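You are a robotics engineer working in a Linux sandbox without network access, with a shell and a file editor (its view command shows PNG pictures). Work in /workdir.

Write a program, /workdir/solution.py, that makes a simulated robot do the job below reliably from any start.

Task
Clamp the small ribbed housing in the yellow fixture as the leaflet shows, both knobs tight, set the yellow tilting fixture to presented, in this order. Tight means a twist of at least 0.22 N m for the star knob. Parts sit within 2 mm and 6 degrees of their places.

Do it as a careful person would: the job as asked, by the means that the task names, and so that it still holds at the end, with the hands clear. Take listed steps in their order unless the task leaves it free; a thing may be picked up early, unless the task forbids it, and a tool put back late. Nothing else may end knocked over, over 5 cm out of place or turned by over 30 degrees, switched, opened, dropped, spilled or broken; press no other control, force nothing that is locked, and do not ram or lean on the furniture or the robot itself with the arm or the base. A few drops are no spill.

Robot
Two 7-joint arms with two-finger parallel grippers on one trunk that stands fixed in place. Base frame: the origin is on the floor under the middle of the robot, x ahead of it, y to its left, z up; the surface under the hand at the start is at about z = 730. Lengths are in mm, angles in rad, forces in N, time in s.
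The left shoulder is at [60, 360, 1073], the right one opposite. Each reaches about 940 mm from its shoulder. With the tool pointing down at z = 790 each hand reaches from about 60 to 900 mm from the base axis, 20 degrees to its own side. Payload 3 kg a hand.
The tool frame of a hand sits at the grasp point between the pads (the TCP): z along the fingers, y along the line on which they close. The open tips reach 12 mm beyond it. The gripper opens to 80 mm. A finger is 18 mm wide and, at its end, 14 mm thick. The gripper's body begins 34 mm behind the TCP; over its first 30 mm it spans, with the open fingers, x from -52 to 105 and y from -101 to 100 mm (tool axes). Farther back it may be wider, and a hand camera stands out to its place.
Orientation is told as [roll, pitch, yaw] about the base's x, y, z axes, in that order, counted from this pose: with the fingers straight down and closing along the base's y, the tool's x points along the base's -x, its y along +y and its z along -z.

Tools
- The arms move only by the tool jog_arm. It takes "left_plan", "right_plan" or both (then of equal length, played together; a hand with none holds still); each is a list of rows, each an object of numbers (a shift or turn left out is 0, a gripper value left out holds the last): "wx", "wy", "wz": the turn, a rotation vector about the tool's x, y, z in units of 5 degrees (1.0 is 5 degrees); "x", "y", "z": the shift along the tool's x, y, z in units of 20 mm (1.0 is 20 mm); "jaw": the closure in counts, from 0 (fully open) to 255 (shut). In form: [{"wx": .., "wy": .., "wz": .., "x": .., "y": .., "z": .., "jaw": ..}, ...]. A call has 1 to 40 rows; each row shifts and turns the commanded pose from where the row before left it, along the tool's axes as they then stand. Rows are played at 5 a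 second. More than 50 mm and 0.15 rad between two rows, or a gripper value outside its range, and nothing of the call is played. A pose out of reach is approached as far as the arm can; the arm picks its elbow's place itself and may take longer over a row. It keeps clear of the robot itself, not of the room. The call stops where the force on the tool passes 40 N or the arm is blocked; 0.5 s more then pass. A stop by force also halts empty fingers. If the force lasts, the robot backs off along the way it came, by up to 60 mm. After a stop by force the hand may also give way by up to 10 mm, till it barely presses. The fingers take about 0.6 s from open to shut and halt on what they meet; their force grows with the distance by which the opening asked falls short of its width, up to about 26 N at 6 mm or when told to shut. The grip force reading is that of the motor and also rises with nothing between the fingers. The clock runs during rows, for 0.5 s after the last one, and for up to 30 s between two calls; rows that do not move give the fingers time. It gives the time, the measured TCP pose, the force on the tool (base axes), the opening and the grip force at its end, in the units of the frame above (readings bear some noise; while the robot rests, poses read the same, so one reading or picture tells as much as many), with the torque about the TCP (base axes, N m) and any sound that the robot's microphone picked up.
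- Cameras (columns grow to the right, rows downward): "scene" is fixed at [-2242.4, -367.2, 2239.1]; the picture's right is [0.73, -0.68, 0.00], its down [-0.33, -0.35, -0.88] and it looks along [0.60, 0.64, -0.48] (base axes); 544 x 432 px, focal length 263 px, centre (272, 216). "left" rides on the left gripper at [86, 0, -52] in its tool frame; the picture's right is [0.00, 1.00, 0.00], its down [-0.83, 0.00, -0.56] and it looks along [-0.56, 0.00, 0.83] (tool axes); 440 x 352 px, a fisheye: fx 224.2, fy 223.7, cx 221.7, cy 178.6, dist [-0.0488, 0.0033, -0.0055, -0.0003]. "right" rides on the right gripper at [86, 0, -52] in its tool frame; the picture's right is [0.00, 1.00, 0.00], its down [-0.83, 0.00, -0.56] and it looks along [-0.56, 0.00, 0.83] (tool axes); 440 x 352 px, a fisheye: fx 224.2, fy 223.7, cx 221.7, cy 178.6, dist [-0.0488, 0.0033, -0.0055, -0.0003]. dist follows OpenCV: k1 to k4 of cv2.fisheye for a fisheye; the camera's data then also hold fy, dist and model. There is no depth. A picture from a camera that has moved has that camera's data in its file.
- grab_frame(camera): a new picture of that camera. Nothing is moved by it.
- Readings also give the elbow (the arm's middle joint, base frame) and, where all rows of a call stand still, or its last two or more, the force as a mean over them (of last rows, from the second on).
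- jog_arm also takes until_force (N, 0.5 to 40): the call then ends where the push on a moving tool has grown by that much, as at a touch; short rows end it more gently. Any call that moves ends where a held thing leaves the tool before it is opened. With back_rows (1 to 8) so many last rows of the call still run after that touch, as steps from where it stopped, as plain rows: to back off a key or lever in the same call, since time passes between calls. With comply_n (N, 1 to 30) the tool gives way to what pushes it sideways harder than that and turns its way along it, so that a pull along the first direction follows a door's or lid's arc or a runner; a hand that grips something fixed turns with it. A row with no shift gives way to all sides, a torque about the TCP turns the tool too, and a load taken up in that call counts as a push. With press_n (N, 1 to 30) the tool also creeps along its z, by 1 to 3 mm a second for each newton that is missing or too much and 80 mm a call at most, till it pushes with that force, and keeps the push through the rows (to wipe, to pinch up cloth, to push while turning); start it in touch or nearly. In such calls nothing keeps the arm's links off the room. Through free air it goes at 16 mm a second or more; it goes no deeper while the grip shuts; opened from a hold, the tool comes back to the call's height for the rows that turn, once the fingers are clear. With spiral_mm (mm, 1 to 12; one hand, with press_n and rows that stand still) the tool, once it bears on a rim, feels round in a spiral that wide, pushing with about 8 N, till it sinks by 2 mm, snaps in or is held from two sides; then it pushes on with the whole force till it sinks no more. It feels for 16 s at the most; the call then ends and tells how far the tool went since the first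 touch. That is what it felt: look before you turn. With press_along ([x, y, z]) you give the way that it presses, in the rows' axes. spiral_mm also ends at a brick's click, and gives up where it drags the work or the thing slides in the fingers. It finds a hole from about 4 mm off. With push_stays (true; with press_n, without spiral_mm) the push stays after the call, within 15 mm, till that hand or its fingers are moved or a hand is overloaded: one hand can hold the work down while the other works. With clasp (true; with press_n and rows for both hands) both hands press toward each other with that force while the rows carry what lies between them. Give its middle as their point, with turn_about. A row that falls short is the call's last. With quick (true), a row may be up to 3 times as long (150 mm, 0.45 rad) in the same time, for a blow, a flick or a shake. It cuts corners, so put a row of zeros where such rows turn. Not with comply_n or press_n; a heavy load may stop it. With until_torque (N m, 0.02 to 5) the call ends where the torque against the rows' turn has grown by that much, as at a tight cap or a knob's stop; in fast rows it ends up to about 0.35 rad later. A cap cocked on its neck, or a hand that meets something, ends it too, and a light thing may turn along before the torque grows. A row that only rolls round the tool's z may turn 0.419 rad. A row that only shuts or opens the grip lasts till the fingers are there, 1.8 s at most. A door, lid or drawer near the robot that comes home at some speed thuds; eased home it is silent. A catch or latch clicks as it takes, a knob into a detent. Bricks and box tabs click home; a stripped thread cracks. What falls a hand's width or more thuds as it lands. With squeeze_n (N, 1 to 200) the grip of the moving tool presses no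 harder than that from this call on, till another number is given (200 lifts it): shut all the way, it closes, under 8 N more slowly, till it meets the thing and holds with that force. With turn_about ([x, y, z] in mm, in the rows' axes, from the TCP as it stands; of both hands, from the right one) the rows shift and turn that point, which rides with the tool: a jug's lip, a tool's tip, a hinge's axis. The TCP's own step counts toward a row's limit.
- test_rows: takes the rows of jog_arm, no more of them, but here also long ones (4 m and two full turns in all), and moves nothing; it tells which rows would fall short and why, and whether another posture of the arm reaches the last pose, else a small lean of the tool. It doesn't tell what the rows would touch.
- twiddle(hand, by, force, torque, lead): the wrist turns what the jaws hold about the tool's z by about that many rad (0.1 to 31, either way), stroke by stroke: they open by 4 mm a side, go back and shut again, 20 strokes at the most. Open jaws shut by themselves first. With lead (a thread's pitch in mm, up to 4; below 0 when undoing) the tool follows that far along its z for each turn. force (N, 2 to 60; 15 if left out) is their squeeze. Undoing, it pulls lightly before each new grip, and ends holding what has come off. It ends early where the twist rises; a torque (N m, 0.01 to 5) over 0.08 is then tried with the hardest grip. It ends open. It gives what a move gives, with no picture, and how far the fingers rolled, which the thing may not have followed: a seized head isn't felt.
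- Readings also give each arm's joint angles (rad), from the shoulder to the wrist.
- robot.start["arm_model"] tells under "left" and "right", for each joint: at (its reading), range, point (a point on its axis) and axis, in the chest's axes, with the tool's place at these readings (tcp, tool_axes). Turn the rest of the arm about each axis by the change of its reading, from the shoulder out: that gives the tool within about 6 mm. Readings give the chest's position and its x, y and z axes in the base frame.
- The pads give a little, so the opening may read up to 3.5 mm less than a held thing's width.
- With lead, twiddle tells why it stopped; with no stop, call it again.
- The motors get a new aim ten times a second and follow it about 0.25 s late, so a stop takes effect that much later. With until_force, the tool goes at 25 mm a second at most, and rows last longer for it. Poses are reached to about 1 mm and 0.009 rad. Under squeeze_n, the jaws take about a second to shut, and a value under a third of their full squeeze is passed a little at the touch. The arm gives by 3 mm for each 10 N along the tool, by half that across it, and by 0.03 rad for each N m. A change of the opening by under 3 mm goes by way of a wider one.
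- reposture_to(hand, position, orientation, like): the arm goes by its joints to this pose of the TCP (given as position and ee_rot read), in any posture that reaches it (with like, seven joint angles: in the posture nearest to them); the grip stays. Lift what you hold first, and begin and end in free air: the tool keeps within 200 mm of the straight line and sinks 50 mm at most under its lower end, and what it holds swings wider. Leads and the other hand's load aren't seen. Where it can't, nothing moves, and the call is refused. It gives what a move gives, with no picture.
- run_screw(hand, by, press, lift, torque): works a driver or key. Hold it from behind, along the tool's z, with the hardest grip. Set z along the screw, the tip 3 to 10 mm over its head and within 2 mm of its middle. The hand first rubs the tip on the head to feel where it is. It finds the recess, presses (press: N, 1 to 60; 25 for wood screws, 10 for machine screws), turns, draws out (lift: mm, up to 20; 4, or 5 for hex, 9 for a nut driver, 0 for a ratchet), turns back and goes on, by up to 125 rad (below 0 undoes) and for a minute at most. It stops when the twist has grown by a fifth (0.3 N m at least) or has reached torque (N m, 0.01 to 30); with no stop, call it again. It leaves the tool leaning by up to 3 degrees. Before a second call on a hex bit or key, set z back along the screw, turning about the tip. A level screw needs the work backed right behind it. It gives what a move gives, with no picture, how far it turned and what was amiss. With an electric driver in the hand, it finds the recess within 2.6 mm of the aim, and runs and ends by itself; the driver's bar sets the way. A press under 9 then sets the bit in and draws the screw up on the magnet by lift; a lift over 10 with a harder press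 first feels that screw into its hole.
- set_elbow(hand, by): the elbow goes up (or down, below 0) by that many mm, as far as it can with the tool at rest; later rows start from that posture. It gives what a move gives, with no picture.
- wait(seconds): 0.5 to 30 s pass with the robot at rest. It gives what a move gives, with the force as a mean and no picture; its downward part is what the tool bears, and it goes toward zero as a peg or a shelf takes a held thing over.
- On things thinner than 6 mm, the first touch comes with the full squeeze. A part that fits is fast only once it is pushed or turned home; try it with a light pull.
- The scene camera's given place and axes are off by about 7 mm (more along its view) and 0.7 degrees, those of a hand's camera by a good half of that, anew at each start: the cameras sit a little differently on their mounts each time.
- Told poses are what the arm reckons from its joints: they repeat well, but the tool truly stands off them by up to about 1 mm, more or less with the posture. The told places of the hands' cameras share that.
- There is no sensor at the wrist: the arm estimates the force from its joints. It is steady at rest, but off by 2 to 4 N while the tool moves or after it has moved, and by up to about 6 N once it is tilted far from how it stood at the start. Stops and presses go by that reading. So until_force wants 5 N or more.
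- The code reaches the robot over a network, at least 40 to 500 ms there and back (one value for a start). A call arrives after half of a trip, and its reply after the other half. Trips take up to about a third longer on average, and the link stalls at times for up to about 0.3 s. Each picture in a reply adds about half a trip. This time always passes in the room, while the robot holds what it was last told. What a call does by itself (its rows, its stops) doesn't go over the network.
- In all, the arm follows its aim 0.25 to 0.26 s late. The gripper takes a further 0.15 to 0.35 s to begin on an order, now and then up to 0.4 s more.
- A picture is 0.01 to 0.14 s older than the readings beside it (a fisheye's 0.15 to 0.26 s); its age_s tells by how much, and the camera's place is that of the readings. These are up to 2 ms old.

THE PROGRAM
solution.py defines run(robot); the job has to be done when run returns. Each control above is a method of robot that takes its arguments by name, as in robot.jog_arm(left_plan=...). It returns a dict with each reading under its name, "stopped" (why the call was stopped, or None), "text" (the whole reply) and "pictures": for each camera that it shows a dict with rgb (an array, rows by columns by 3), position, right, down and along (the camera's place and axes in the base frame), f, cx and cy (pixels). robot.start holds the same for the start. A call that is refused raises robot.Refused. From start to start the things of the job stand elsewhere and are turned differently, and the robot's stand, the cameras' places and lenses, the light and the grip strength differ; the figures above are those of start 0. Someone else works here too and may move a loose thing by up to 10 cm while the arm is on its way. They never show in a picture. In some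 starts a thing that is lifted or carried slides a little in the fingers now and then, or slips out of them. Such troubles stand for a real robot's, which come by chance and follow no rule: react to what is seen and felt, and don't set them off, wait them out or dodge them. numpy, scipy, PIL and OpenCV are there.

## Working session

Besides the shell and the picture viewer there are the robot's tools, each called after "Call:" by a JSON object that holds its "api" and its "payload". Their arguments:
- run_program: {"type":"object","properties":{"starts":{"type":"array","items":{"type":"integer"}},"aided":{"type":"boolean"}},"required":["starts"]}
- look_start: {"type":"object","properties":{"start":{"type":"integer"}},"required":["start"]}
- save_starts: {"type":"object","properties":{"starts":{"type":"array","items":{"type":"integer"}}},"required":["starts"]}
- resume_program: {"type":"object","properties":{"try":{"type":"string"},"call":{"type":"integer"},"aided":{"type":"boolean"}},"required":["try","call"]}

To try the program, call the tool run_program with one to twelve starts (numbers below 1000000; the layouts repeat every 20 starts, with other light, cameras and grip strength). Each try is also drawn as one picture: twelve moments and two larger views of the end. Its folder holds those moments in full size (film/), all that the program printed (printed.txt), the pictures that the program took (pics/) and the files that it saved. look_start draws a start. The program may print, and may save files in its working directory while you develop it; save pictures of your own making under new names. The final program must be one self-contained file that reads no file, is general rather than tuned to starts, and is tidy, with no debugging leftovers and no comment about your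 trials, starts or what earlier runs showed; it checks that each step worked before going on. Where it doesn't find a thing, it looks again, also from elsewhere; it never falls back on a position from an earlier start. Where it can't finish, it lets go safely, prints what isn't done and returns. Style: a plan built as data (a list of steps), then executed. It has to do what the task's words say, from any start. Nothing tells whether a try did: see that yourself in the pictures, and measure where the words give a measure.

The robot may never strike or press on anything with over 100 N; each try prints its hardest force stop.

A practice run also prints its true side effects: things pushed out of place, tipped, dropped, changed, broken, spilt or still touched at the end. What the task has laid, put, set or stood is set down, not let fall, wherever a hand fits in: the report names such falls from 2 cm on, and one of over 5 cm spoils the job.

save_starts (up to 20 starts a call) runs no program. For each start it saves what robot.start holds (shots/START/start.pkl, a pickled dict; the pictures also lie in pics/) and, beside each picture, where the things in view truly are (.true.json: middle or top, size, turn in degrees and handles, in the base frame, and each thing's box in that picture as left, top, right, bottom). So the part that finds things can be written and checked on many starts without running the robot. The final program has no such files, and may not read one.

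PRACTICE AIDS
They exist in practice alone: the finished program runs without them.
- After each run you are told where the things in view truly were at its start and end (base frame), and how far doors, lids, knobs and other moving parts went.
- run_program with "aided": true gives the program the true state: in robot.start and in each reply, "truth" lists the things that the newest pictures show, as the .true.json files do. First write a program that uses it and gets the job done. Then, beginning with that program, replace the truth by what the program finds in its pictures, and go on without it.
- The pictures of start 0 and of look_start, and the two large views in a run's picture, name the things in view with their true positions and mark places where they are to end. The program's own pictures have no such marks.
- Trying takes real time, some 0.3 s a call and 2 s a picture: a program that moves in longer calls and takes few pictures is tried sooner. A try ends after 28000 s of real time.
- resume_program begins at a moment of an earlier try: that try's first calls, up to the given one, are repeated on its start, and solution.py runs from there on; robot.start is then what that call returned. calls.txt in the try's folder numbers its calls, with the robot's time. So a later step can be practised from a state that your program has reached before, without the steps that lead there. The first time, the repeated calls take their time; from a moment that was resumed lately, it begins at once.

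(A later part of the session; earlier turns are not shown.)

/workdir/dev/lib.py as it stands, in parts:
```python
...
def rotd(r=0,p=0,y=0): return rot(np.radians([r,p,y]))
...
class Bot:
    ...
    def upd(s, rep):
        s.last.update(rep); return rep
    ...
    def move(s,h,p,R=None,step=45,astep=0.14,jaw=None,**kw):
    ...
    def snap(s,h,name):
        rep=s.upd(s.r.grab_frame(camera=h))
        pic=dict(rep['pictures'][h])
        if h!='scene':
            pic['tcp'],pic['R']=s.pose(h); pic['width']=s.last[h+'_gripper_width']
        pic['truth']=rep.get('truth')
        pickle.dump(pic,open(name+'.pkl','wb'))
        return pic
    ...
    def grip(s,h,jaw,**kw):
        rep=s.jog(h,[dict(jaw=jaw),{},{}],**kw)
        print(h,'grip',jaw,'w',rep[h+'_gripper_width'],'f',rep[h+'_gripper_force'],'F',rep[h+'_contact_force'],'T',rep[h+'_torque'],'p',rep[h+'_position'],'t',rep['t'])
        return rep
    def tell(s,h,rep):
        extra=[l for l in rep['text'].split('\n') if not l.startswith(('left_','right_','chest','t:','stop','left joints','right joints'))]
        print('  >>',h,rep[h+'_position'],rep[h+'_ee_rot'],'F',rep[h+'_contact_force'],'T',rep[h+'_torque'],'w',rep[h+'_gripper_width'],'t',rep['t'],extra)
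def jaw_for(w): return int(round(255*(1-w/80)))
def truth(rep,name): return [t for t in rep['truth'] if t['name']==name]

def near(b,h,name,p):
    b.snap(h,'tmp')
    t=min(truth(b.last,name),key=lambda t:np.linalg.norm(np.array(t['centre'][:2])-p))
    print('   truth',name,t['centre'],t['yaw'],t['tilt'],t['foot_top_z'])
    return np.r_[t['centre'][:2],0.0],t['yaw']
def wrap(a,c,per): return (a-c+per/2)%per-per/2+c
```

Call:
{"api": "run_program", "payload": {"starts": [6,8], "aided": true}}

```text
start 6: the program ran to its end; ended at 150 s after 84 calls; force stops 2, the hardest at 40 N; side effects: pf housing is still touched; picture: runs/008_start6/film.png
truly, at the start (base frame, mm): small ribbed housing middle [476.0, 304.0, 752.0], turned 157.0 degrees; clamp strap middle [757.0, 147.0, 735.0], turned -95.0 degrees; clamp strap middle [668.0, 285.0, 735.0], turned 61.0 degrees; star knob middle [633.0, -191.0, 740.0], turned 128.0 degrees; star knob middle [445.0, -93.0, 740.0], turned 47.0 degrees; yellow tilting fixture middle [631.0, 18.0, 795.0], turned to -0.0 degrees (shut 0.0, open 40.0); wide bore plug middle [673.0, -403.0, 738.0], turned -90.0 degrees; oil seal middle [588.0, -403.0, 736.0], turned -90.0 degrees
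truly, at the end (base frame, mm): small ribbed housing middle [484.0, 303.0, 832.0], turned 157.0 degrees; clamp strap middle [757.0, 147.0, 735.0], turned -95.0 degrees; clamp strap middle [668.0, 285.0, 735.0], turned 61.0 degrees; star knob middle [633.0, -191.0, 740.0], turned 128.0 degrees; star knob middle [445.0, -93.0, 740.0], turned 47.0 degrees; yellow tilting fixture middle [631.0, 18.0, 795.0], turned to -0.0 degrees (shut 0.0, open 40.0); wide bore plug middle [673.0, -403.0, 738.0], turned -90.0 degrees; oil seal middle [588.0, -403.0, 736.0], turned -90.0 degrees
truly, parts that move: yellow tilting fixture turns from 0 (shut) to 40 (open) degrees: -0 at the start, -0 to -0 on the way, -0 at the end
(the readings are from after the stop); the commanded pose is now the measured one
left move [478. 305. 766.] err [0.9 0.9 3. ] 0.003 F [0.0, 1.0, 3.3] w 15.4 t 106.5
left grip 255 w 0.0 f 24.7 F [0.3, 0.6, 2.4] T [-0.04, 0.1, 0.08] p [479.0, 305.9, 769.1] t 108.1
left move [478. 305. 900.] err [-0.1 -0.1 -0.1] 0.0036 F [0.7, 1.1, 1.1] w 0.0 t 109.8
left move [478. 205. 900.] err [-0.6 -0.5  0.3] 0.0054 F [0.0, 1.3, 1.3] w 0.0 t 111.2
left move [478. 305. 900.] err [ 0.5  0.3 -0.4] 0.0045 F [-0.1, -1.0, 1.7] w 0.0 t 112.5
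  >> left [477.9, 304.7, 900.4] [0.0, 0.003, -0.401] F [0.0, 0.0, 1.7] T [0.03, 0.08, 0.07] w 0.0 t 114.3 []
   truth small ribbed housing [481.0, 306.0, 752.0] 157.0 0 [730.0, 774.0]
left move [478. 305. 774.] err [-0.7 -0.2  0.1] 0.0054 F [-0.3, 0.6, 2.8] w 0.0 t 116.0
left move [478. 305. 763.] err [ 0.1  0.  -0.6] 0.0054 F [0.2, 1.3, 1.8] w 0.0 t 117.6
left grip 0 w 4.7 f 0.1 F [-0.7, 1.5, 4.0] T [-0.13, 0.13, 0.18] p [478.3, 305.1, 763.7] t 123.7
left move [478. 305. 850.] err [-0.7 -0.1 -1.8] 0.0048 F [-1.0, -0.5, -0.9] w 17.2 t 124.8
left move [478. 305. 850.] err [-0.3 -0.2 -0.7] 0.0056 F [-0.8, 0.5, 0.7] w 17.2 t 127.8
   truth small ribbed housing [480.0, 304.0, 832.0] 157.0 0 [810.0, 854.0]
left move [480. 304. 830.] err [-0.3 -0.4 -1.1] 0.0004 F [-1.3, 0.2, 0.0] w 17.2 t 129.7
STOPPED stopped in row 4 (left hand): the force on the tool passed its limit at 40 N (the readings are from after the stop); the commanded pose is now the measured one
left move [480. 304. 766.] err [ 0.4 -0.3  2.9] 0.0064 F [0.0, -1.4, 0.4] w 15.7 t 131.5
left grip 255 w 0.0 f 25.0 F [0.3, -1.8, 1.8] T [0.24, -0.07, 0.06] p [480.5, 303.4, 769.0] t 133.2
left move [480. 304. 900.] err [-0.7  0.8  0.3] 0.0032 F [-0.7, 0.6, 1.9] w 0.0 t 135.0
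left move [480. 204. 900.] err [-1.2 -0.2  0.2] 0.0032 F [-0.2, -0.5, 1.0] w 0.0 t 136.4
left move [480. 304. 900.] err [-0.6  0.6  0.1] 0.0051 F [-0.6, -1.0, 3.0] w 0.0 t 137.7
  >> left [479.4, 304.2, 900.1] [-0.002, 0.0, -0.403] F [-0.2, -0.2, 2.8] T [0.03, -0.05, 0.19] w 0.0 t 139.5 []
   truth small ribbed housing [483.0, 303.0, 752.0] 157.0 0 [730.0, 774.0]
left move [480. 304. 774.] err [-0.6  0.8  0.5] 0.0038 F [-0.2, 0.2, 2.5] w 0.0 t 141.2
left move [480. 304. 763.] err [-0.3  0.  -0.7] 0.0033 F [-0.2, 0.6, 2.2] w 0.0 t 142.7
left grip 0 w 3.8 f 0.0 F [-0.1, 0.5, 2.1] T [0.0, 0.11, 0.2] p [479.7, 304.0, 762.7] t 148.8
left move [480. 304. 850.] err [-0.3  0.4 -1.1] 0.0032 F [-1.6, -0.5, -0.4] w 17.4 t 150.2

start 8: the program ran to its end; ended at 107 s after 84 calls; force stops 0; side effects: none; picture: runs/008_start8/film.png
truly, at the start (base frame, mm): small ribbed housing middle [425.0, 142.0, 752.0], turned -97.0 degrees; clamp strap middle [755.0, 12.0, 735.0], turned -5.0 degrees; clamp strap middle [831.0, 312.0, 735.0], turned -164.0 degrees; star knob middle [637.0, -297.0, 740.0], turned -20.0 degrees; star knob middle [515.0, -216.0, 740.0], turned 116.0 degrees; yellow tilting fixture middle [631.0, -32.0, 795.0], turned to -0.0 degrees (shut 0.0, open 40.0); oil seal middle [588.0, -453.0, 736.0], turned -90.0 degrees; wide bore plug middle [673.0, -453.0, 738.0], turned -90.0 degrees
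truly, at the end (base frame, mm): small ribbed housing middle [382.0, 186.0, 752.0], turned -104.0 degrees; clamp strap middle [755.0, 12.0, 735.0], turned -5.0 degrees; clamp strap middle [831.0, 312.0, 735.0], turned -164.0 degrees; star knob middle [637.0, -297.0, 740.0], turned -20.0 degrees; star knob middle [515.0, -216.0, 740.0], turned 116.0 degrees; yellow tilting fixture middle [631.0, -32.0, 795.0], turned to -0.0 degrees (shut 0.0, open 40.0); oil seal middle [588.0, -453.0, 736.0], turned -90.0 degrees; wide bore plug middle [673.0, -453.0, 738.0], turned -90.0 degrees
truly, parts that move: yellow tilting fixture turns from 0 (shut) to 40 (open) degrees: -0 at the start, -0 to -0 on the way, -0 at the end
 190.0, 765.2] t 80.1
left move [383. 189. 900.] err [-0.4  0.  -0.8] 0.0039 F [0.0, 0.6, -3.6] w 54.0 t 81.7
left move [383.  89. 900.] err [0.  0.1 0.2] 0.0039 F [0.1, 2.4, -1.3] w 54.0 t 82.9
left move [383. 189. 900.] err [ 0.4  0.9 -0.5] 0.0048 F [-1.7, -1.6, -2.8] w 54.0 t 84.1
  >> left [383.2, 189.6, 899.5] [0.0, 0.0, -1.819] F [-1.5, -0.4, -2.7] T [0.0, 0.02, 0.12] w 54.0 t 85.7 ['head pan, tilt: [0.024, 0.846]']
   truth small ribbed housing [383.0, 189.0, 886.0] -104.0 0 [864.0, 908.0]
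left move [383. 189. 774.] err [0.2 1.1 0. ] 0.0048 F [-0.3, -0.3, -2.8] w 54.0 t 87.0
STOPPED stopped in row 4 (left hand): the force on the tool changed by as much as was asked; the commanded pose now lies on the row's line, as far along as the tool got
left move [383. 189. 763.] err [ 0.2 -0.5  2.6] 0.0039 F [-1.3, -0.1, -2.6] w 54.0 t 88.6
left grip 0 w 80.0 f 0.0 F [-0.9, 0.4, 1.4] T [-0.03, 0.02, 0.12] p [383.1, 189.7, 765.5] t 90.2
left move [383. 189. 850.] err [-0.1  0.8 -0.8] 0.0034 F [-0.7, 0.1, -0.3] w 80.0 t 91.3
left move [383. 189. 850.] err [ 0.2  1.2 -0.2] 0.0028 F [-1.4, 0.1, -0.1] w 80.0 t 92.1
   truth small ribbed housing [383.0, 189.0, 752.0] -104.0 0 [730.0, 774.0]
left move [383. 189. 830.] err [-0.1  0.8 -0.7] 0.0051 F [-1.0, 0.1, 0.8] w 80.0 t 93.0
left move [383. 189. 766.] err [-0.2  1.5 -0.7] 0.0027 F [-0.9, 0.1, 0.6] w 80.0 t 94.4
left grip 255 w 53.8 f 39.1 F [-2.1, -1.1, 0.6] T [0.11, -0.17, 0.02] p [383.0, 190.4, 765.1] t 96.0
left move [383. 189. 900.] err [-0.9  1.4 -1.2] 0.0041 F [-1.1, -0.3, -2.7] w 53.8 t 97.6
left move [383.  89. 900.] err [ 0.4  0.9 -0.6] 0.0021 F [-2.1, 0.5, -1.9] w 53.8 t 98.8
left move [383. 189. 900.] err [-0.7  0.6 -0.4] 0.0031 F [-0.6, -1.7, -2.9] w 53.4 t 100.0
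  >> left [382.4, 189.4, 899.5] [0.0, 0.0, -1.814] F [-0.5, -1.5, -2.1] T [0.03, 0.1, 0.08] w 53.4 t 101.6 ['head pan, tilt: [0.024, 0.846]']
   truth small ribbed housing [382.0, 185.0, 885.0] -104.0 1 [863.0, 908.0]
left move [383. 189. 774.] err [ 0.5  0.8 -0.2] 0.0028 F [-0.4, 0.3, -1.7] w 53.4 t 103.0
STOPPED stopped in row 4 (left hand): the force on the tool changed by as much as was asked; the commanded pose now lies on the row's line, as far along as the tool got
left move [383. 189. 763.] err [0.2 0.9 3.4] 0.0023 F [-0.8, 0.2, -0.5] w 53.4 t 104.6
left grip 0 w 80.0 f 0.1 F [-1.0, -0.2, 1.3] T [-0.07, -0.08, 0.07] p [383.2, 189.8, 766.4] t 106.2
left move [383. 189. 850.] err [ 0.1  0.4 -0.9] 0.0058 F [-1.9, 0.4, -0.6] w 80.0 t 107.3
```

```bash
cd /workdir; for d in $(ls -d runs/* | tail -2); do echo $d; grep -E "truth|grip 255|>>|STOPPED.*left the" $d/printed.txt | cut -c1-150; done
```

```text
runs/008_start6
   truth small ribbed housing [476.0, 304.0, 752.0] 157.0 0 [730.0, 774.0]
left grip 255 w 54.1 f 32.3 F [-1.0, 1.3, 1.1] T [0.04, -0.15, 0.02] p [476.2, 303.9, 771.2] t 6.7
STOPPED stopped in row 5 (left hand): the held thing left the tool; the commanded pose is now the measured one
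  >> left [475.6, 303.8, 899.6] [0.002, -0.005, -0.4] F [-1.4, 0.7, 1.1] T [-0.11, -0.13, 0.05] w 0.0 t 13.4 []
   truth small ribbed housing [476.0, 304.0, 752.0] 157.0 0 [730.0, 774.0]
   truth small ribbed housing [476.0, 304.0, 832.0] 157.0 0 [810.0, 855.0]
left grip 255 w 0.0 f 24.8 F [-0.5, 0.0, 1.1] T [-0.01, -0.07, -0.05] p [476.4, 304.0, 770.3] t 31.5
  >> left [476.2, 303.6, 899.6] [0.004, -0.002, -0.401] F [-1.0, -1.2, 2.3] T [-0.01, -0.15, 0.03] w 0.0 t 37.7 []
   truth small ribbed housing [477.0, 304.0, 752.0] 157.0 0 [730.0, 774.0]
   truth small ribbed housing [476.0, 305.0, 831.0] 157.0 0 [809.0, 854.0]
left grip 255 w 0.0 f 24.5 F [0.5, 0.6, 0.9] T [0.02, 0.09, 0.12] p [476.7, 305.4, 770.4] t 56.6
  >> left [475.5, 305.2, 899.7] [0.002, -0.002, -0.401] F [-0.8, -0.6, 1.3] T [0.07, -0.08, 0.03] w 0.0 t 62.9 []
   truth small ribbed housing [476.0, 306.0, 752.0] 157.0 0 [730.0, 774.0]
   truth small ribbed housing [476.0, 305.0, 832.0] 157.0 0 [809.0, 854.0]
left grip 255 w 0.0 f 24.9 F [0.9, -0.9, 2.6] T [0.11, 0.17, 0.25] p [476.8, 305.0, 765.9] t 83.8
  >> left [476.2, 306.0, 900.3] [0.002, 0.0, -0.403] F [0.0, -0.1, 0.8] T [0.1, -0.07, 0.06] w 0.0 t 90.2 []
   truth small ribbed housing [478.0, 305.0, 752.0] 157.0 0 [730.0, 774.0]
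   truth small ribbed housing [478.0, 305.0, 832.0] 157.0 0 [810.0, 854.0]
left grip 255 w 0.0 f 24.7 F [0.3, 0.6, 2.4] T [-0.04, 0.1, 0.08] p [479.0, 305.9, 769.1] t 108.1
  >> left [477.9, 304.7, 900.4] [0.0, 0.003, -0.401] F [0.0, 0.0, 1.7] T [0.03, 0.08, 0.07] w 0.0 t 114.3 []
   truth small ribbed housing [481.0, 306.0, 752.0] 157.0 0 [730.0, 774.0]
   truth small ribbed housing [480.0, 304.0, 832.0] 157.0 0 [810.0, 854.0]
left grip 255 w 0.0 f 25.0 F [0.3, -1.8, 1.8] T [0.24, -0.07, 0.06] p [480.5, 303.4, 769.0] t 133.2
  >> left [479.4, 304.2, 900.1] [-0.002, 0.0, -0.403] F [-0.2, -0.2, 2.8] T [0.03, -0.05, 0.19] w 0.0 t 139.5 []
   truth small ribbed housing [483.0, 303.0, 752.0] 157.0 0 [730.0, 774.0]
runs/008_start8
   truth small ribbed housing [425.0, 142.0, 752.0] -97.0 0 [730.0, 774.0]
left grip 255 w 54.0 f 39.0 F [-1.5, 1.5, -0.6] T [-0.26, -0.06, 0.05] p [424.7, 142.0, 770.4] t 7.0
STOPPED stopped in row 5 (left hand): the held thing left the tool; the commanded pose is now the measured one
  >> left [424.3, 142.5, 900.1] [-0.002, 0.003, -1.691] F [0.1, -0.3, 0.7] T [0.01, 0.09, -0.01] w 0.0 t 13.1 ['head pan, tilt: [0.024, 0.846]']
   truth small ribbed housing [420.0, 133.0, 752.0] -97.0 0 [730.0, 774.0]
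   truth small ribbed housing [424.0, 134.0, 833.0] -98.0 0 [811.0, 856.0]
left grip 255 w 0.0 f 28.6 F [-1.6, 0.0, -0.6] T [0.1, -0.04, 0.17] p [423.4, 134.2, 771.6] t 32.6
  >> left [423.3, 134.1, 900.5] [-0.002, 0.0, -1.709] F [-1.2, -0.9, -0.6] T [0.15, 0.02, -0.04] w 0.0 t 38.2 ['head pan, tilt: [0.024, 0.846]']
   truth small ribbed housing [422.0, 125.0, 752.0] -98.0 0 [730.0, 774.0]
   truth small ribbed housing [385.0, 195.0, 752.0] -104.0 0 [730.0, 774.0]
left grip 255 w 54.0 f 39.0 F [-0.3, -0.3, 0.3] T [-0.06, 0.02, -0.03] p [384.6, 194.7, 771.4] t 48.0
  >> left [385.1, 194.1, 900.8] [-0.003, 0.004, -1.814] F [-0.9, 0.3, -1.8] T [-0.04, -0.09, 0.04] w 53.2 t 53.5 ['head pan, tilt: [0.024, 0.846]']
   truth small ribbed housing [384.0, 189.0, 879.0] -104.0 2 [855.0, 904.0]
   truth small ribbed housing [383.0, 189.0, 752.0] -104.0 0 [730.0, 774.0]
left grip 255 w 54.0 f 38.9 F [-1.9, 1.0, 2.5] T [0.22, -0.35, 0.1] p [383.1, 188.7, 765.8] t 63.7
  >> left [382.7, 187.8, 899.7] [-0.002, 0.007, -1.817] F [-1.7, -0.9, -2.5] T [0.12, -0.09, 0.03] w 54.0 t 69.3 ['head pan, tilt: [0.024, 0.846]']
   truth small ribbed housing [383.0, 188.0, 886.0] -104.0 0 [864.0, 908.0]
   truth small ribbed housing [383.0, 189.0, 752.0] -104.0 0 [730.0, 774.0]
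left grip 255 w 54.0 f 38.8 F [-1.6, 0.4, 1.1] T [0.04, -0.06, 0.08] p [382.8, 190.0, 765.2] t 80.1
  >> left [383.2, 189.6, 899.5] [0.0, 0.0, -1.819] F [-1.5, -0.4, -2.7] T [0.0, 0.02, 0.12] w 54.0 t 85.7 ['head pan, tilt: [0.024, 0.846]']
   truth small ribbed housing [383.0, 189.0, 886.0] -104.0 0 [864.0, 908.0]
   truth small ribbed housing [383.0, 189.0, 752.0] -104.0 0 [730.0, 774.0]
left grip 255 w 53.8 f 39.1 F [-2.1, -1.1, 0.6] T [0.11, -0.17, 0.02] p [383.0, 190.4, 765.1] t 96.0
  >> left [382.4, 189.4, 899.5] [0.0, 0.0, -1.814] F [-0.5, -1.5, -2.1] T [0.03, 0.1, 0.08] w 53.4 t 101.6 ['head pan, tilt: [0.024, 0.846]']
   truth small ribbed housing [382.0, 185.0, 885.0] -104.0 1 [863.0, 908.0]
```

```bash
cd /workdir; ls runs dev; cat > dev/e5.py <<'EOF'
def run(robot):
    b=Bot(robot)
    Z=np.array([0,0,1.])
    h='left'
    t=truth(b.last,'small ribbed housing')[0]; p=np.r_[t['centre'][:2],0]
    for k,z in enumerate((762,762,771,771)):
        b.move(h,p+880*Z,rotd(0,0,wrap(t['yaw'],-30,180)),jaw=0)
        p,a=near(b,h,'small ribbed housing',p[:2])
        R=rotd(0,0,wrap(a,-30,180))
        b.move(h,p+830*Z,R)
        b.move(h,p+z*Z,R,step=20)
        b.grip(h,255)
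        rep=b.move(h,p+900*Z,R,step=30)
        if rep[h+'_gripper_width']>40:
            b.move(h,p+900*Z+[0,-100,0],R)
            b.move(h,p+900*Z,R)
        b.tell(h,b.upd(robot.wait(seconds=1)))
        near(b,h,'small ribbed housing',p[:2])
        if b.last[h+'_gripper_width']>40:
            b.move(h,p+(z+12)*Z,R)
            b.move(h,p+(z-3)*Z,R,step=3,until_force=8)
        b.grip(h,0)
        b.move(h,p+880*Z,R)
EOF
cat dev/lib.py dev/e5.py > solution.py
```

```text
dev:
a.png
b.png
c.png
e1.py
e2.py
e3.py
e4.py
e5.py
g1.py
g2.py
geo.py
grp0.png
grp1.png
grp2.png
grp3.png
lib.py
off6L.npy
show.py

runs:
002_start1
003_start0
004_start6
005_start6
006_start6
007_start6
008_start6
008_start8
```

Call:
{"api": "run_program", "payload": {"starts": [6,8,17], "aided": true}}

```text
start 6: the program ran to its end; ended at 72 s after 52 calls; force stops 0; side effects: none; picture: runs/009_start6/film.png
truly, at the start (base frame, mm): small ribbed housing middle [476.0, 304.0, 752.0], turned 157.0 degrees; clamp strap middle [757.0, 147.0, 735.0], turned -95.0 degrees; clamp strap middle [668.0, 285.0, 735.0], turned 61.0 degrees; star knob middle [633.0, -191.0, 740.0], turned 128.0 degrees; star knob middle [445.0, -93.0, 740.0], turned 47.0 degrees; yellow tilting fixture middle [631.0, 18.0, 795.0], turned to -0.0 degrees (shut 0.0, open 40.0); wide bore plug middle [673.0, -403.0, 738.0], turned -90.0 degrees; oil seal middle [588.0, -403.0, 736.0], turned -90.0 degrees
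truly, at the end (base frame, mm): small ribbed housing middle [481.0, 303.0, 752.0], turned 166.0 degrees; clamp strap middle [757.0, 147.0, 735.0], turned -95.0 degrees; clamp strap middle [668.0, 285.0, 735.0], turned 61.0 degrees; star knob middle [633.0, -191.0, 740.0], turned 128.0 degrees; star knob middle [445.0, -93.0, 740.0], turned 47.0 degrees; yellow tilting fixture middle [631.0, 18.0, 795.0], turned to -0.0 degrees (shut 0.0, open 40.0); wide bore plug middle [673.0, -403.0, 738.0], turned -90.0 degrees; oil seal middle [588.0, -403.0, 736.0], turned -90.0 degrees
truly, parts that move: yellow tilting fixture turns from 0 (shut) to 40 (open) degrees: -0 at the start, -0 to -0 on the way, -0 at the end
0.] err [-0.6 -0.2 -0.7] 0.0016 F [-0.1, 1.7, 1.7] w 80.0 t 39.3
left move [476. 304. 880.] err [-0.8 -0.3  0. ] 0.0016 F [-0.3, 1.0, 1.9] w 80.0 t 40.3
   truth small ribbed housing [476.0, 304.0, 752.0] 157.0 0 [730.0, 774.0]
left move [476. 304. 830.] err [-0.3 -0.5  0. ] 0.0025 F [-1.3, 0.4, 3.2] w 80.0 t 41.8
left move [476. 304. 771.] err [ 0.  -0.3 -0.4] 0.0025 F [-1.0, 0.2, 1.2] w 80.0 t 43.1
left grip 255 w 54.2 f 31.8 F [-1.2, 0.3, 1.5] T [-0.13, 0.09, 0.11] p [475.7, 303.8, 770.4] t 44.9
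left move [476. 304. 900.] err [-1.  -0.2 -0.5] 0.0032 F [0.4, 0.3, 0.3] w 54.2 t 46.6
left move [476. 204. 900.] err [-0.1 -1.   0.1] 0.0041 F [-1.5, 1.7, -0.9] w 54.2 t 48.0
left move [476. 304. 900.] err [-1.2 -0.1 -0.3] 0.0025 F [-1.3, 0.6, -0.1] w 54.2 t 49.4
  >> left [475.0, 303.5, 899.7] [0.0, 0.002, -0.403] F [-1.2, 0.9, -0.3] T [-0.31, -0.1, 0.14] w 54.2 t 51.1 []
   truth small ribbed housing [476.0, 303.0, 881.0] 157.0 0 [859.0, 903.0]
left move [476. 304. 783.] err [-0.4 -0.8  0.2] 0.0016 F [-2.0, 1.7, -0.3] w 54.2 t 52.8
STOPPED stopped in row 5 (left hand): the force on the tool changed by as much as was asked; the commanded pose now lies on the row's line, as far along as the tool got
left move [476. 304. 768.] err [-0.9 -0.3  2.7] 0.0032 F [-0.6, 1.6, -0.3] w 54.2 t 54.9
left grip 0 w 80.0 f 0.0 F [-0.2, 1.5, 1.2] T [0.0, -0.02, 0.15] p [475.2, 303.7, 770.7] t 56.6
left move [476. 304. 880.] err [-0.4 -0.3 -0.6] 0.0016 F [-1.2, -0.5, 1.5] w 80.0 t 58.2
left move [476. 304. 880.] err [-0.4 -0.4 -0.6] 0.0025 F [-0.8, -0.5, 1.6] w 80.0 t 59.1
   truth small ribbed housing [476.0, 304.0, 752.0] 157.0 0 [730.0, 774.0]
left move [476. 304. 830.] err [ 0.1  0.1 -0.6] 0.0064 F [-0.8, -0.1, 1.9] w 80.0 t 60.8
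left move [476. 304. 771.] err [ 0.4  0.3 -0.5] 0.0045 F [-0.5, 0.3, 2.3] w 80.0 t 62.1
left grip 255 w 54.0 f 32.4 F [-0.5, 0.6, 2.3] T [0.02, -0.08, 0.11] p [476.4, 304.2, 770.4] t 64.3
STOPPED stopped in row 5 (left hand): the held thing left the tool; the commanded pose is now the measured one
left move [476. 304. 900.] err [-0.2 -0.1 -0.4] 0.0045 F [-0.9, 0.4, 1.8] w 0.0 t 66.9
  >> left [475.8, 304.0, 899.6] [0.004, -0.002, -0.401] F [-1.0, 0.3, 1.9] T [-0.06, -0.02, 0.17] w 0.0 t 68.7 []
   truth small ribbed housing [481.0, 303.0, 752.0] 166.0 0 [730.0, 774.0]
left grip 0 w 80.0 f 0.0 F [-1.0, 0.5, 1.8] T [-0.07, 0.0, 0.17] p [475.8, 304.0, 899.6] t 71.0
left move [476. 304. 880.] err [-0.1 -0.2  0.5] 0.0045 F [-0.1, 0.5, 3.1] w 80.0 t 72.0

start 8: the program ran to its end; ended at 64 s after 52 calls; force stops 0; side effects: none; picture: runs/009_start8/film.png
truly, at the start (base frame, mm): small ribbed housing middle [425.0, 142.0, 752.0], turned -97.0 degrees; clamp strap middle [755.0, 12.0, 735.0], turned -5.0 degrees; clamp strap middle [831.0, 312.0, 735.0], turned -164.0 degrees; star knob middle [637.0, -297.0, 740.0], turned -20.0 degrees; star knob middle [515.0, -216.0, 740.0], turned 116.0 degrees; yellow tilting fixture middle [631.0, -32.0, 795.0], turned to -0.0 degrees (shut 0.0, open 40.0); oil seal middle [588.0, -453.0, 736.0], turned -90.0 degrees; wide bore plug middle [673.0, -453.0, 738.0], turned -90.0 degrees
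truly, at the end (base frame, mm): small ribbed housing middle [425.0, 121.0, 752.0], turned -92.0 degrees; clamp strap middle [755.0, 12.0, 735.0], turned -5.0 degrees; clamp strap middle [831.0, 312.0, 735.0], turned -164.0 degrees; star knob middle [637.0, -297.0, 740.0], turned -20.0 degrees; star knob middle [515.0, -216.0, 740.0], turned 116.0 degrees; yellow tilting fixture middle [631.0, -32.0, 795.0], turned to -0.0 degrees (shut 0.0, open 40.0); oil seal middle [588.0, -453.0, 736.0], turned -90.0 degrees; wide bore plug middle [673.0, -453.0, 738.0], turned -90.0 degrees
truly, parts that move: yellow tilting fixture turns from 0 (shut) to 40 (open) degrees: -0 at the start, -0 to -0 on the way, -0 at the end
p [425.0, 122.2, 771.0] t 35.7
left move [425. 122. 900.] err [-0.2  0.1 -0.4] 0.0023 F [-1.7, 0.0, -2.5] w 54.0 t 37.3
left move [425.  22. 900.] err [0.1 0.2 0.5] 0.002 F [0.0, 0.6, -1.6] w 54.0 t 38.5
left move [425. 122. 900.] err [-0.1 -0.2 -0.1] 0.0003 F [-1.4, -0.3, -1.5] w 54.0 t 39.7
  >> left [424.9, 121.9, 900.2] [0.0, 0.0, -1.606] F [-1.2, -2.1, -0.8] T [0.36, -0.12, 0.09] w 54.0 t 41.3 ['head pan, tilt: [0.024, 0.846]']
   truth small ribbed housing [425.0, 122.0, 881.0] -92.0 0 [859.0, 903.0]
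left move [425. 122. 783.] err [ 0.4 -0.1  0.2] 0.0003 F [-1.9, 0.8, -1.5] w 54.0 t 42.7
STOPPED stopped in row 5 (left hand): the force on the tool changed by as much as was asked; the commanded pose now lies on the row's line, as far along as the tool got
left move [425. 122. 768.] err [0.3 0.  2.9] 0.0003 F [-0.5, 0.5, 0.7] w 54.0 t 44.6
left grip 0 w 80.0 f 0.0 F [-1.0, 0.8, 0.3] T [-0.19, -0.09, -0.03] p [425.2, 122.0, 770.9] t 46.2
left move [425. 122. 880.] err [-0.9 -0.2 -0.2] 0.002 F [-0.6, -0.1, -1.1] w 80.0 t 47.4
left move [425. 122. 880.] err [ 0.1 -0.2 -0.1] 0.002 F [-2.0, 0.3, -0.8] w 80.0 t 48.2
   truth small ribbed housing [425.0, 122.0, 752.0] -92.0 0 [730.0, 774.0]
left move [425. 122. 830.] err [-1.   0.3  0. ] 0.0028 F [-1.1, -0.5, 0.9] w 80.0 t 49.4
left move [425. 122. 771.] err [-0.6  0.1  0.3] 0.0028 F [-1.2, 0.3, 0.6] w 80.0 t 50.5
left grip 255 w 54.0 f 39.1 F [-1.0, 0.0, 0.6] T [0.11, -0.13, 0.03] p [424.5, 122.2, 771.3] t 52.2
left move [425. 122. 900.] err [-0.2  0.5  0.1] 0.002 F [-0.2, 0.8, -3.2] w 54.0 t 53.8
left move [425.  22. 900.] err [-0.3  0.2  0.6] 0.002 F [-2.3, 0.3, -3.2] w 54.0 t 55.0
left move [425. 122. 900.] err [-0.5  1.  -0.3] 0.0028 F [-1.7, -1.2, -1.7] w 54.0 t 56.2
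  >> left [424.3, 122.0, 899.8] [0.0, -0.002, -1.606] F [-1.6, -1.1, -0.6] T [0.0, -0.2, 0.09] w 54.0 t 57.8 ['head pan, tilt: [0.024, 0.846]']
   truth small ribbed housing [425.0, 122.0, 881.0] -92.0 0 [858.0, 903.0]
left move [425. 122. 783.] err [-0.5  0.2  0.3] 0.002 F [-0.7, 1.2, 0.0] w 54.0 t 59.1
STOPPED stopped in row 5 (left hand): the force on the tool changed by as much as was asked; the commanded pose now lies on the row's line, as far along as the tool got
left move [425. 122. 768.] err [-0.8 -0.4  3.1] 0.0028 F [-1.3, 0.9, -0.9] w 54.0 t 61.0
left grip 0 w 80.0 f 0.0 F [-1.8, 1.0, 0.0] T [-0.07, -0.13, 0.1] p [424.2, 121.6, 771.1] t 62.5
left move [425. 122. 880.] err [ 0.4  0.3 -0.1] 0.0036 F [-0.8, -1.4, -0.3] w 80.0 t 63.7

start 17: the program ran to its end; ended at 78 s after 56 calls; force stops 0; side effects: none; picture: runs/009_start17/film.png
truly, at the start (base frame, mm): small ribbed housing middle [391.0, 287.0, 752.0], turned -63.0 degrees; clamp strap middle [610.0, 400.0, 735.0], turned 144.0 degrees; clamp strap middle [692.0, 235.0, 735.0], turned -81.0 degrees; star knob middle [579.0, -136.0, 740.0], turned 149.0 degrees; star knob middle [717.0, 12.0, 740.0], turned 114.0 degrees; yellow tilting fixture middle [581.0, 68.0, 795.0], turned to -0.0 degrees (shut 0.0, open 40.0); wide bore plug middle [623.0, -353.0, 738.0], turned -90.0 degrees; oil seal middle [538.0, -353.0, 736.0], turned -90.0 degrees
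truly, at the end (base frame, mm): small ribbed housing middle [390.0, 287.0, 752.0], turned -64.0 degrees; clamp strap middle [610.0, 400.0, 735.0], turned 144.0 degrees; clamp strap middle [692.0, 235.0, 735.0], turned -81.0 degrees; star knob middle [579.0, -136.0, 740.0], turned 149.0 degrees; star knob middle [717.0, 12.0, 740.0], turned 114.0 degrees; yellow tilting fixture middle [581.0, 68.0, 795.0], turned to -0.0 degrees (shut 0.0, open 40.0); wide bore plug middle [623.0, -353.0, 738.0], turned -90.0 degrees; oil seal middle [538.0, -353.0, 736.0], turned -90.0 degrees
truly, parts that move: yellow tilting fixture turns from 0 (shut) to 40 (open) degrees: -0 at the start, -0 to -0 on the way, -0 at the end
 0.08] p [389.9, 287.0, 771.1] t 46.0
left move [390. 287. 900.] err [-1.3 -0.2 -0.4] 0.001 F [0.7, -0.1, -3.3] w 54.1 t 47.8
left move [390. 187. 900.] err [-1.1 -0.7 -0.2] 0.002 F [1.2, 2.4, -1.9] w 54.1 t 49.2
left move [390. 287. 900.] err [-1.4  0.  -0.3] 0.002 F [1.5, -0.8, -1.2] w 54.1 t 50.6
  >> left [388.7, 286.8, 899.6] [0.002, 0.0, -1.117] F [1.4, -0.1, -1.3] T [-0.05, 0.27, 0.02] w 54.1 t 52.4 ['head pan, tilt: [0.208, 0.85]']
   truth small ribbed housing [389.0, 287.0, 881.0] -64.0 0 [859.0, 903.0]
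left move [390. 287. 783.] err [ 0.1 -0.3  0.6] 0.0028 F [0.3, 0.6, -2.5] w 54.1 t 54.1
STOPPED stopped in row 5 (left hand): the force on the tool changed by as much as was asked; the commanded pose now lies on the row's line, as far along as the tool got
left move [390. 287. 768.] err [0.  0.1 2.8] 0.002 F [0.3, 0.8, -1.9] w 54.1 t 56.0
left grip 0 w 80.1 f 0.0 F [0.7, 0.6, 0.3] T [-0.11, 0.02, 0.1] p [390.0, 287.1, 770.8] t 57.6
left move [390. 287. 880.] err [-0.8  0.2 -0.4] 0.0028 F [0.6, -0.1, -0.9] w 80.1 t 59.0
left move [390. 287. 880.] err [-0.9 -0.1 -0.1] 0.0032 F [0.2, 0.2, -0.3] w 80.1 t 60.0
   truth small ribbed housing [390.0, 287.0, 752.0] -64.0 0 [730.0, 774.0]
left move [390. 287. 830.] err [-0.9  0.  -0.4] 0.0041 F [0.6, 0.8, 1.6] w 80.1 t 61.5
left move [390. 287. 771.] err [-0.2  0.5 -0.1] 0.0041 F [-1.1, 0.2, 1.2] w 80.1 t 62.9
left grip 255 w 53.8 f 44.3 F [-1.1, -0.5, 0.7] T [-0.05, -0.13, 0.11] p [389.6, 287.6, 770.8] t 64.7
left move [390. 287. 900.] err [-0.8  0.2  0.1] 0.002 F [0.9, 1.0, -4.0] w 53.8 t 66.5
left move [390. 187. 900.] err [-0.8 -0.6 -0.3] 0.0046 F [-0.7, 1.4, -1.4] w 53.8 t 67.8
left move [390. 287. 900.] err [-0.7  0.4 -0.6] 0.0028 F [0.9, -0.2, -2.0] w 53.8 t 69.2
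  >> left [389.4, 287.3, 899.7] [0.002, -0.002, -1.119] F [0.6, 0.1, -2.0] T [-0.14, -0.01, -0.03] w 53.8 t 71.0 ['head pan, tilt: [0.208, 0.85]']
   truth small ribbed housing [389.0, 287.0, 881.0] -64.0 0 [859.0, 903.0]
left move [390. 287. 783.] err [-0.1  0.4  0. ] 0.0035 F [2.1, -0.1, -0.7] w 53.8 t 72.7
STOPPED stopped in row 5 (left hand): the force on the tool changed by as much as was asked; the commanded pose now lies on the row's line, as far along as the tool got
left move [390. 287. 768.] err [-0.2  0.1  2.8] 0.0028 F [1.5, 1.3, -1.2] w 53.8 t 74.7
left grip 0 w 79.8 f 0.0 F [1.3, 0.8, 0.3] T [-0.1, 0.2, -0.06] p [389.7, 287.1, 770.8] t 76.4
left move [390. 287. 880.] err [-0.3  0.2 -0.4] 0.0045 F [1.1, 1.2, -1.0] w 79.8 t 77.8
```

```bash
cd /workdir; for d in $(ls -d runs/* | tail -3); do echo $d; grep -E "truth|grip 255|STOPPED.*left the" $d/printed.txt | cut -c1-120; done
```

```text
runs/009_start17
   truth small ribbed housing [391.0, 287.0, 752.0] -63.0 0 [730.0, 774.0]
left grip 255 w 54.1 f 44.0 F [-0.2, -0.1, -0.8] T [0.02, 0.04, 0.04] p [390.2, 286.5, 762.1] t 7.4
   truth small ribbed housing [390.0, 287.0, 890.0] -64.0 0 [868.0, 912.0]
   truth small ribbed housing [390.0, 287.0, 752.0] -64.0 0 [730.0, 774.0]
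left grip 255 w 54.1 f 44.1 F [0.1, 0.1, 1.7] T [-0.16, 0.33, 0.1] p [389.9, 286.4, 762.1] t 26.8
   truth small ribbed housing [390.0, 287.0, 890.0] -64.0 0 [868.0, 912.0]
   truth small ribbed housing [390.0, 287.0, 752.0] -64.0 0 [730.0, 774.0]
left grip 255 w 54.1 f 43.9 F [1.0, -0.6, 0.0] T [-0.24, 0.01, 0.08] p [389.9, 287.0, 771.1] t 46.0
   truth small ribbed housing [389.0, 287.0, 881.0] -64.0 0 [859.0, 903.0]
   truth small ribbed housing [390.0, 287.0, 752.0] -64.0 0 [730.0, 774.0]
left grip 255 w 53.8 f 44.3 F [-1.1, -0.5, 0.7] T [-0.05, -0.13, 0.11] p [389.6, 287.6, 770.8] t 64.7
   truth small ribbed housing [389.0, 287.0, 881.0] -64.0 0 [859.0, 903.0]
runs/009_start6
   truth small ribbed housing [476.0, 304.0, 752.0] 157.0 0 [730.0, 774.0]
left grip 255 w 54.1 f 31.6 F [-0.9, 0.0, 1.1] T [0.17, 0.01, 0.05] p [475.8, 303.9, 761.7] t 7.3
   truth small ribbed housing [476.0, 304.0, 890.0] 157.0 0 [868.0, 912.0]
   truth small ribbed housing [476.0, 304.0, 752.0] 157.0 0 [730.0, 774.0]
left grip 255 w 54.2 f 31.7 F [-4.1, 0.5, 5.3] T [0.1, -0.09, 0.15] p [475.8, 304.4, 762.2] t 26.0
   truth small ribbed housing [476.0, 304.0, 890.0] 157.0 0 [868.0, 912.0]
   truth small ribbed housing [476.0, 304.0, 752.0] 157.0 0 [730.0, 774.0]
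left grip 255 w 54.2 f 31.8 F [-1.2, 0.3, 1.5] T [-0.13, 0.09, 0.11] p [475.7, 303.8, 770.4] t 44.9
   truth small ribbed housing [476.0, 303.0, 881.0] 157.0 0 [859.0, 903.0]
   truth small ribbed housing [476.0, 304.0, 752.0] 157.0 0 [730.0, 774.0]
left grip 255 w 54.0 f 32.4 F [-0.5, 0.6, 2.3] T [0.02, -0.08, 0.11] p [476.4, 304.2, 770.4] t 64.3
STOPPED stopped in row 5 (left hand): the held thing left the tool; the commanded pose is now the measured one
   truth small ribbed housing [481.0, 303.0, 752.0] 166.0 0 [730.0, 774.0]
runs/009_start8
   truth small ribbed housing [425.0, 142.0, 752.0] -97.0 0 [730.0, 774.0]
left grip 255 w 54.0 f 38.8 F [-2.2, 0.6, 0.1] T [-0.46, -0.12, 0.03] p [425.0, 142.1, 761.1] t 7.3
   truth small ribbed housing [425.0, 142.0, 890.0] -97.0 0 [868.0, 912.0]
   truth small ribbed housing [426.0, 142.0, 752.0] -97.0 0 [730.0, 774.0]
left grip 255 w 54.0 f 38.8 F [-1.3, 1.2, -0.5] T [0.11, -0.19, 0.23] p [425.9, 141.8, 762.0] t 24.1
STOPPED stopped in row 5 (left hand): the held thing left the tool; the commanded pose is now the measured one
   truth small ribbed housing [425.0, 122.0, 752.0] -92.0 0 [730.0, 774.0]
   truth small ribbed housing [425.0, 122.0, 752.0] -92.0 0 [730.0, 774.0]
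left grip 255 w 54.0 f 39.1 F [-1.6, -0.7, 2.4] T [-0.05, 0.12, -0.06] p [425.0, 122.2, 771.0] t 35.7
   truth small ribbed housing [425.0, 122.0, 881.0] -92.0 0 [859.0, 903.0]
   truth small ribbed housing [425.0, 122.0, 752.0] -92.0 0 [730.0, 774.0]
left grip 255 w 54.0 f 39.1 F [-1.0, 0.0, 0.6] T [0.11, -0.13, 0.03] p [424.5, 122.2, 771.3] t 52.2
   truth small ribbed housing [425.0, 122.0, 881.0] -92.0 0 [858.0, 903.0]
```

```bash
cd /workdir; cat > dev/e4.py <<'EOF'
def run(robot):
    b=Bot(robot)
    F=np.array([578.3,82.3,0]); Z=np.array([0,0,1.])
    b.move('right',[450,-300,1050],rotd())
    h='left'
    b.move(h,[391,287,850],rotd(0,0,-63))
    p,a=near(b,h,'small ribbed housing',[391,287])
    R=rotd(0,0,a)
    b.move(h,p+830*Z,R)
    b.move(h,p+766*Z,R,step=20)
    b.grip(h,255)
    b.move(h,p+920*Z,R,step=30)
    b.snap(h,'h_lift'); print(b.last['truth'][0])
    R=rotd(0,0,-90)
    b.move(h,F+[0,0,920],R)
    b.move(h,F+[0,0,850],R,step=20)
    b.snap(h,'h_over'); print(b.last['truth'][0])
    rep=b.move(h,F+[0,0,820],R,step=3,until_force=8); b.tell(h,rep)
    b.snap(h,'h_down'); print(b.last['truth'][0])
    b.grip(h,0)
    b.move(h,F+[0,0,920],R)
    b.snap(h,'h_done'); print(b.last['truth'][0])
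    for k,(q,y) in enumerate((([610,400],80),)):
        b.move(h,np.r_[q,920],rotd(0,0,-90),jaw=jaw_for(50))
        p,a=near(b,h,'clamp strap',q)
        R=rotd(0,0,wrap(a,-90,180))
        b.move(h,p+790*Z,R)
        b.move(h,p+744*Z,R,step=15)
        b.grip(h,255)
        b.move(h,p+900*Z,R)
        R=rotd(0,0,-90)
        b.move(h,F+[0,y,900],R)
        b.move(h,F+[0,y,878],R,step=15)
        b.snap(h,f's_over{k}')
        rep=b.move(h,F+[0,y,842],R,step=3,until_force=8); b.tell(h,rep)
        b.grip(h,jaw_for(40))
        b.move(h,F+[0,y,920],R)
        b.snap(h,f's_done{k}'); print(truth(b.last,'clamp strap'))
    b.move(h,[500,450,1100],rotd(0,0,0))
    h='right'
    b.move(h,[579,-160,980],rotd(0,0,89),jaw=jaw_for(60))
    p,a=near(b,h,'star knob',[579,-136])
    R=rotd(0,0,wrap(a,90,60))
    b.move(h,p+980*Z,R); b.move(h,p+800*Z,R); b.snap(h,'k_pre')
    b.move(h,p+752*Z,R,step=15)
    b.grip(h,255)
    b.move(h,p+980*Z,R); b.snap(h,'k_lift')
    R=rotd(0,0,60)
    b.move(h,F+[0,80,980],R)
    b.move(h,F+[0,80,888],R,step=25)
    b.snap(h,'k_over')
    rep=b.move(h,F+[0,80,866],R,step=2,until_force=8); b.tell(h,rep)
    b.snap(h,'k_down'); print(truth(b.last,'star knob'))
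EOF
cat dev/lib.py dev/e4.py > solution.py
```

```text
(no output)
```

Call:
{"api": "run_program", "payload": {"starts": [17], "aided": true}}

```text
start 17: the program ran to its end; ended at 66 s after 44 calls; force stops 0; side effects: pf knob is still touched; picture: runs/010_start17/film.png
truly, at the start (base frame, mm): small ribbed housing middle [391.0, 287.0, 752.0], turned -63.0 degrees; clamp strap middle [610.0, 400.0, 735.0], turned 144.0 degrees; clamp strap middle [692.0, 235.0, 735.0], turned -81.0 degrees; star knob middle [579.0, -136.0, 740.0], turned 149.0 degrees; star knob middle [717.0, 12.0, 740.0], turned 114.0 degrees; yellow tilting fixture middle [581.0, 68.0, 795.0], turned to -0.0 degrees (shut 0.0, open 40.0); wide bore plug middle [623.0, -353.0, 738.0], turned -90.0 degrees; oil seal middle [538.0, -353.0, 736.0], turned -90.0 degrees
truly, at the end (base frame, mm): small ribbed housing middle [578.0, 82.0, 812.0], turned -91.0 degrees; clamp strap middle [578.0, 163.0, 839.0], turned 90.0 degrees; clamp strap middle [692.0, 235.0, 735.0], turned -81.0 degrees; star knob middle [578.0, 162.0, 862.0], turned 120.0 degrees; star knob middle [717.0, 12.0, 740.0], turned 114.0 degrees; yellow tilting fixture middle [581.0, 68.0, 795.0], turned to 0.0 degrees (shut 0.0, open 40.0); leaflet middle [869.0, 91.0, 863.0], turned -86.0 degrees
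truly, parts that move: yellow tilting fixture turns from 0 (shut) to 40 (open) degrees: -0 at the start, -0 to -0 on the way, 0 at the end
.3] 0.0072 F [0.6, -0.1, -0.9] w 21.3 t 36.4
STOPPED stopped in row 12 (left hand): the force on the tool changed by as much as was asked; the commanded pose now lies on the row's line, as far along as the tool got
left move [578.3 162.3 842. ] err [ 0.  -0.7  5.8] 0.0048 F [0.4, -0.5, 0.4] w 21.3 t 40.0
  >> left [578.3, 161.6, 847.8] [0.003, 0.002, -1.574] F [0.4, -0.5, 0.4] T [-0.16, 0.12, 0.06] w 21.3 t 40.0 ['head pan, tilt: [0.208, 0.85]']
left grip 128 w 39.3 f 0.1 F [0.8, 0.6, -0.1] T [-0.09, 0.04, 0.03] p [578.4, 162.4, 847.7] t 41.8
left move [578.3 162.3 920. ] err [ 0.4  0.9 -0.4] 0.0071 F [1.2, 0.4, -0.3] w 39.3 t 43.0
[{'name': 'clamp strap', 'centre': [578.0, 163.0, 839.0], 'size': [58.0, 22.0, 10.0], 'yaw': 90.0, 'tilt': 0, 'foot_top_z': [834.0, 844.0]}, {'name': 'clamp strap', 'centre': [692.0, 235.0, 735.0], 'size': [58.0, 22.0, 10.0], 'yaw': -81.0, 'tilt': 0, 'foot_top_z': [730.0, 740.0]}]
left move [ 500.  450. 1100.] err [ 0.1  1.5 -0.5] 0.0035 F [-0.8, 0.2, -0.8] w 39.3 t 46.6
right move [ 579. -160.  980.] err [0.2 0.7 0.6] 0.0086 F [0.3, -0.5, 0.4] w 60.1 t 49.8
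   truth star knob [579.0, -136.0, 740.0] 149.0 0 [730.0, 751.0]
right move [ 579. -136.  980.] err [-0.1 -0.3  0.8] 0.0054 F [0.1, -1.1, 0.2] w 60.1 t 51.1
right move [ 579. -136.  800.] err [-0.9  0.   0.9] 0.0043 F [0.2, -0.7, 0.9] w 60.1 t 52.7
right move [ 579. -136.  752.] err [0.1 0.6 0.9] 0.0043 F [-0.6, 0.6, 1.6] w 60.1 t 54.6
right grip 255 w 32.5 f 44.2 F [-1.4, -0.6, 2.1] T [0.01, -0.08, 0.09] p [578.8, -135.4, 752.4] t 56.5
right move [ 579. -136.  980.] err [-0.2  0.2  0.3] 0.0033 F [1.5, -0.6, -0.4] w 32.5 t 58.4
right move [578.3 162.3 980. ] err [-0.2  0.3  0.9] 0.0066 F [1.3, -0.1, 1.3] w 32.5 t 61.0
right move [578.3 162.3 888. ] err [-0.3  0.5  0.7] 0.0043 F [0.7, -0.8, 0.8] w 32.5 t 62.5
STOPPED stopped in row 9 (right hand): the force on the tool changed by as much as was asked; the commanded pose now lies on the row's line, as far along as the tool got
right move [578.3 162.3 866. ] err [-0.5 -0.3  8. ] 0.0038 F [1.0, -1.0, 0.8] w 32.5 t 65.5
  >> right [577.8, 162.0, 874.0] [0.0, 0.0, 1.051] F [1.0, -1.0, 0.8] T [0.01, 0.04, 0.14] w 32.5 t 65.5 ['head pan, tilt: [0.208, 0.85]']
[{'name': 'star knob', 'centre': [578.0, 162.0, 862.0], 'size': [34.0, 34.0, 21.0], 'yaw': 120.0, 'tilt': 0, 'foot_top_z': [851.0, 872.0]}, {'name': 'star knob', 'centre': [717.0, 12.0, 740.0], 'size': [34.0, 34.0, 21.0], 'yaw': 114.0, 'tilt': 0, 'foot_top_z': [730.0, 751.0]}]
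```

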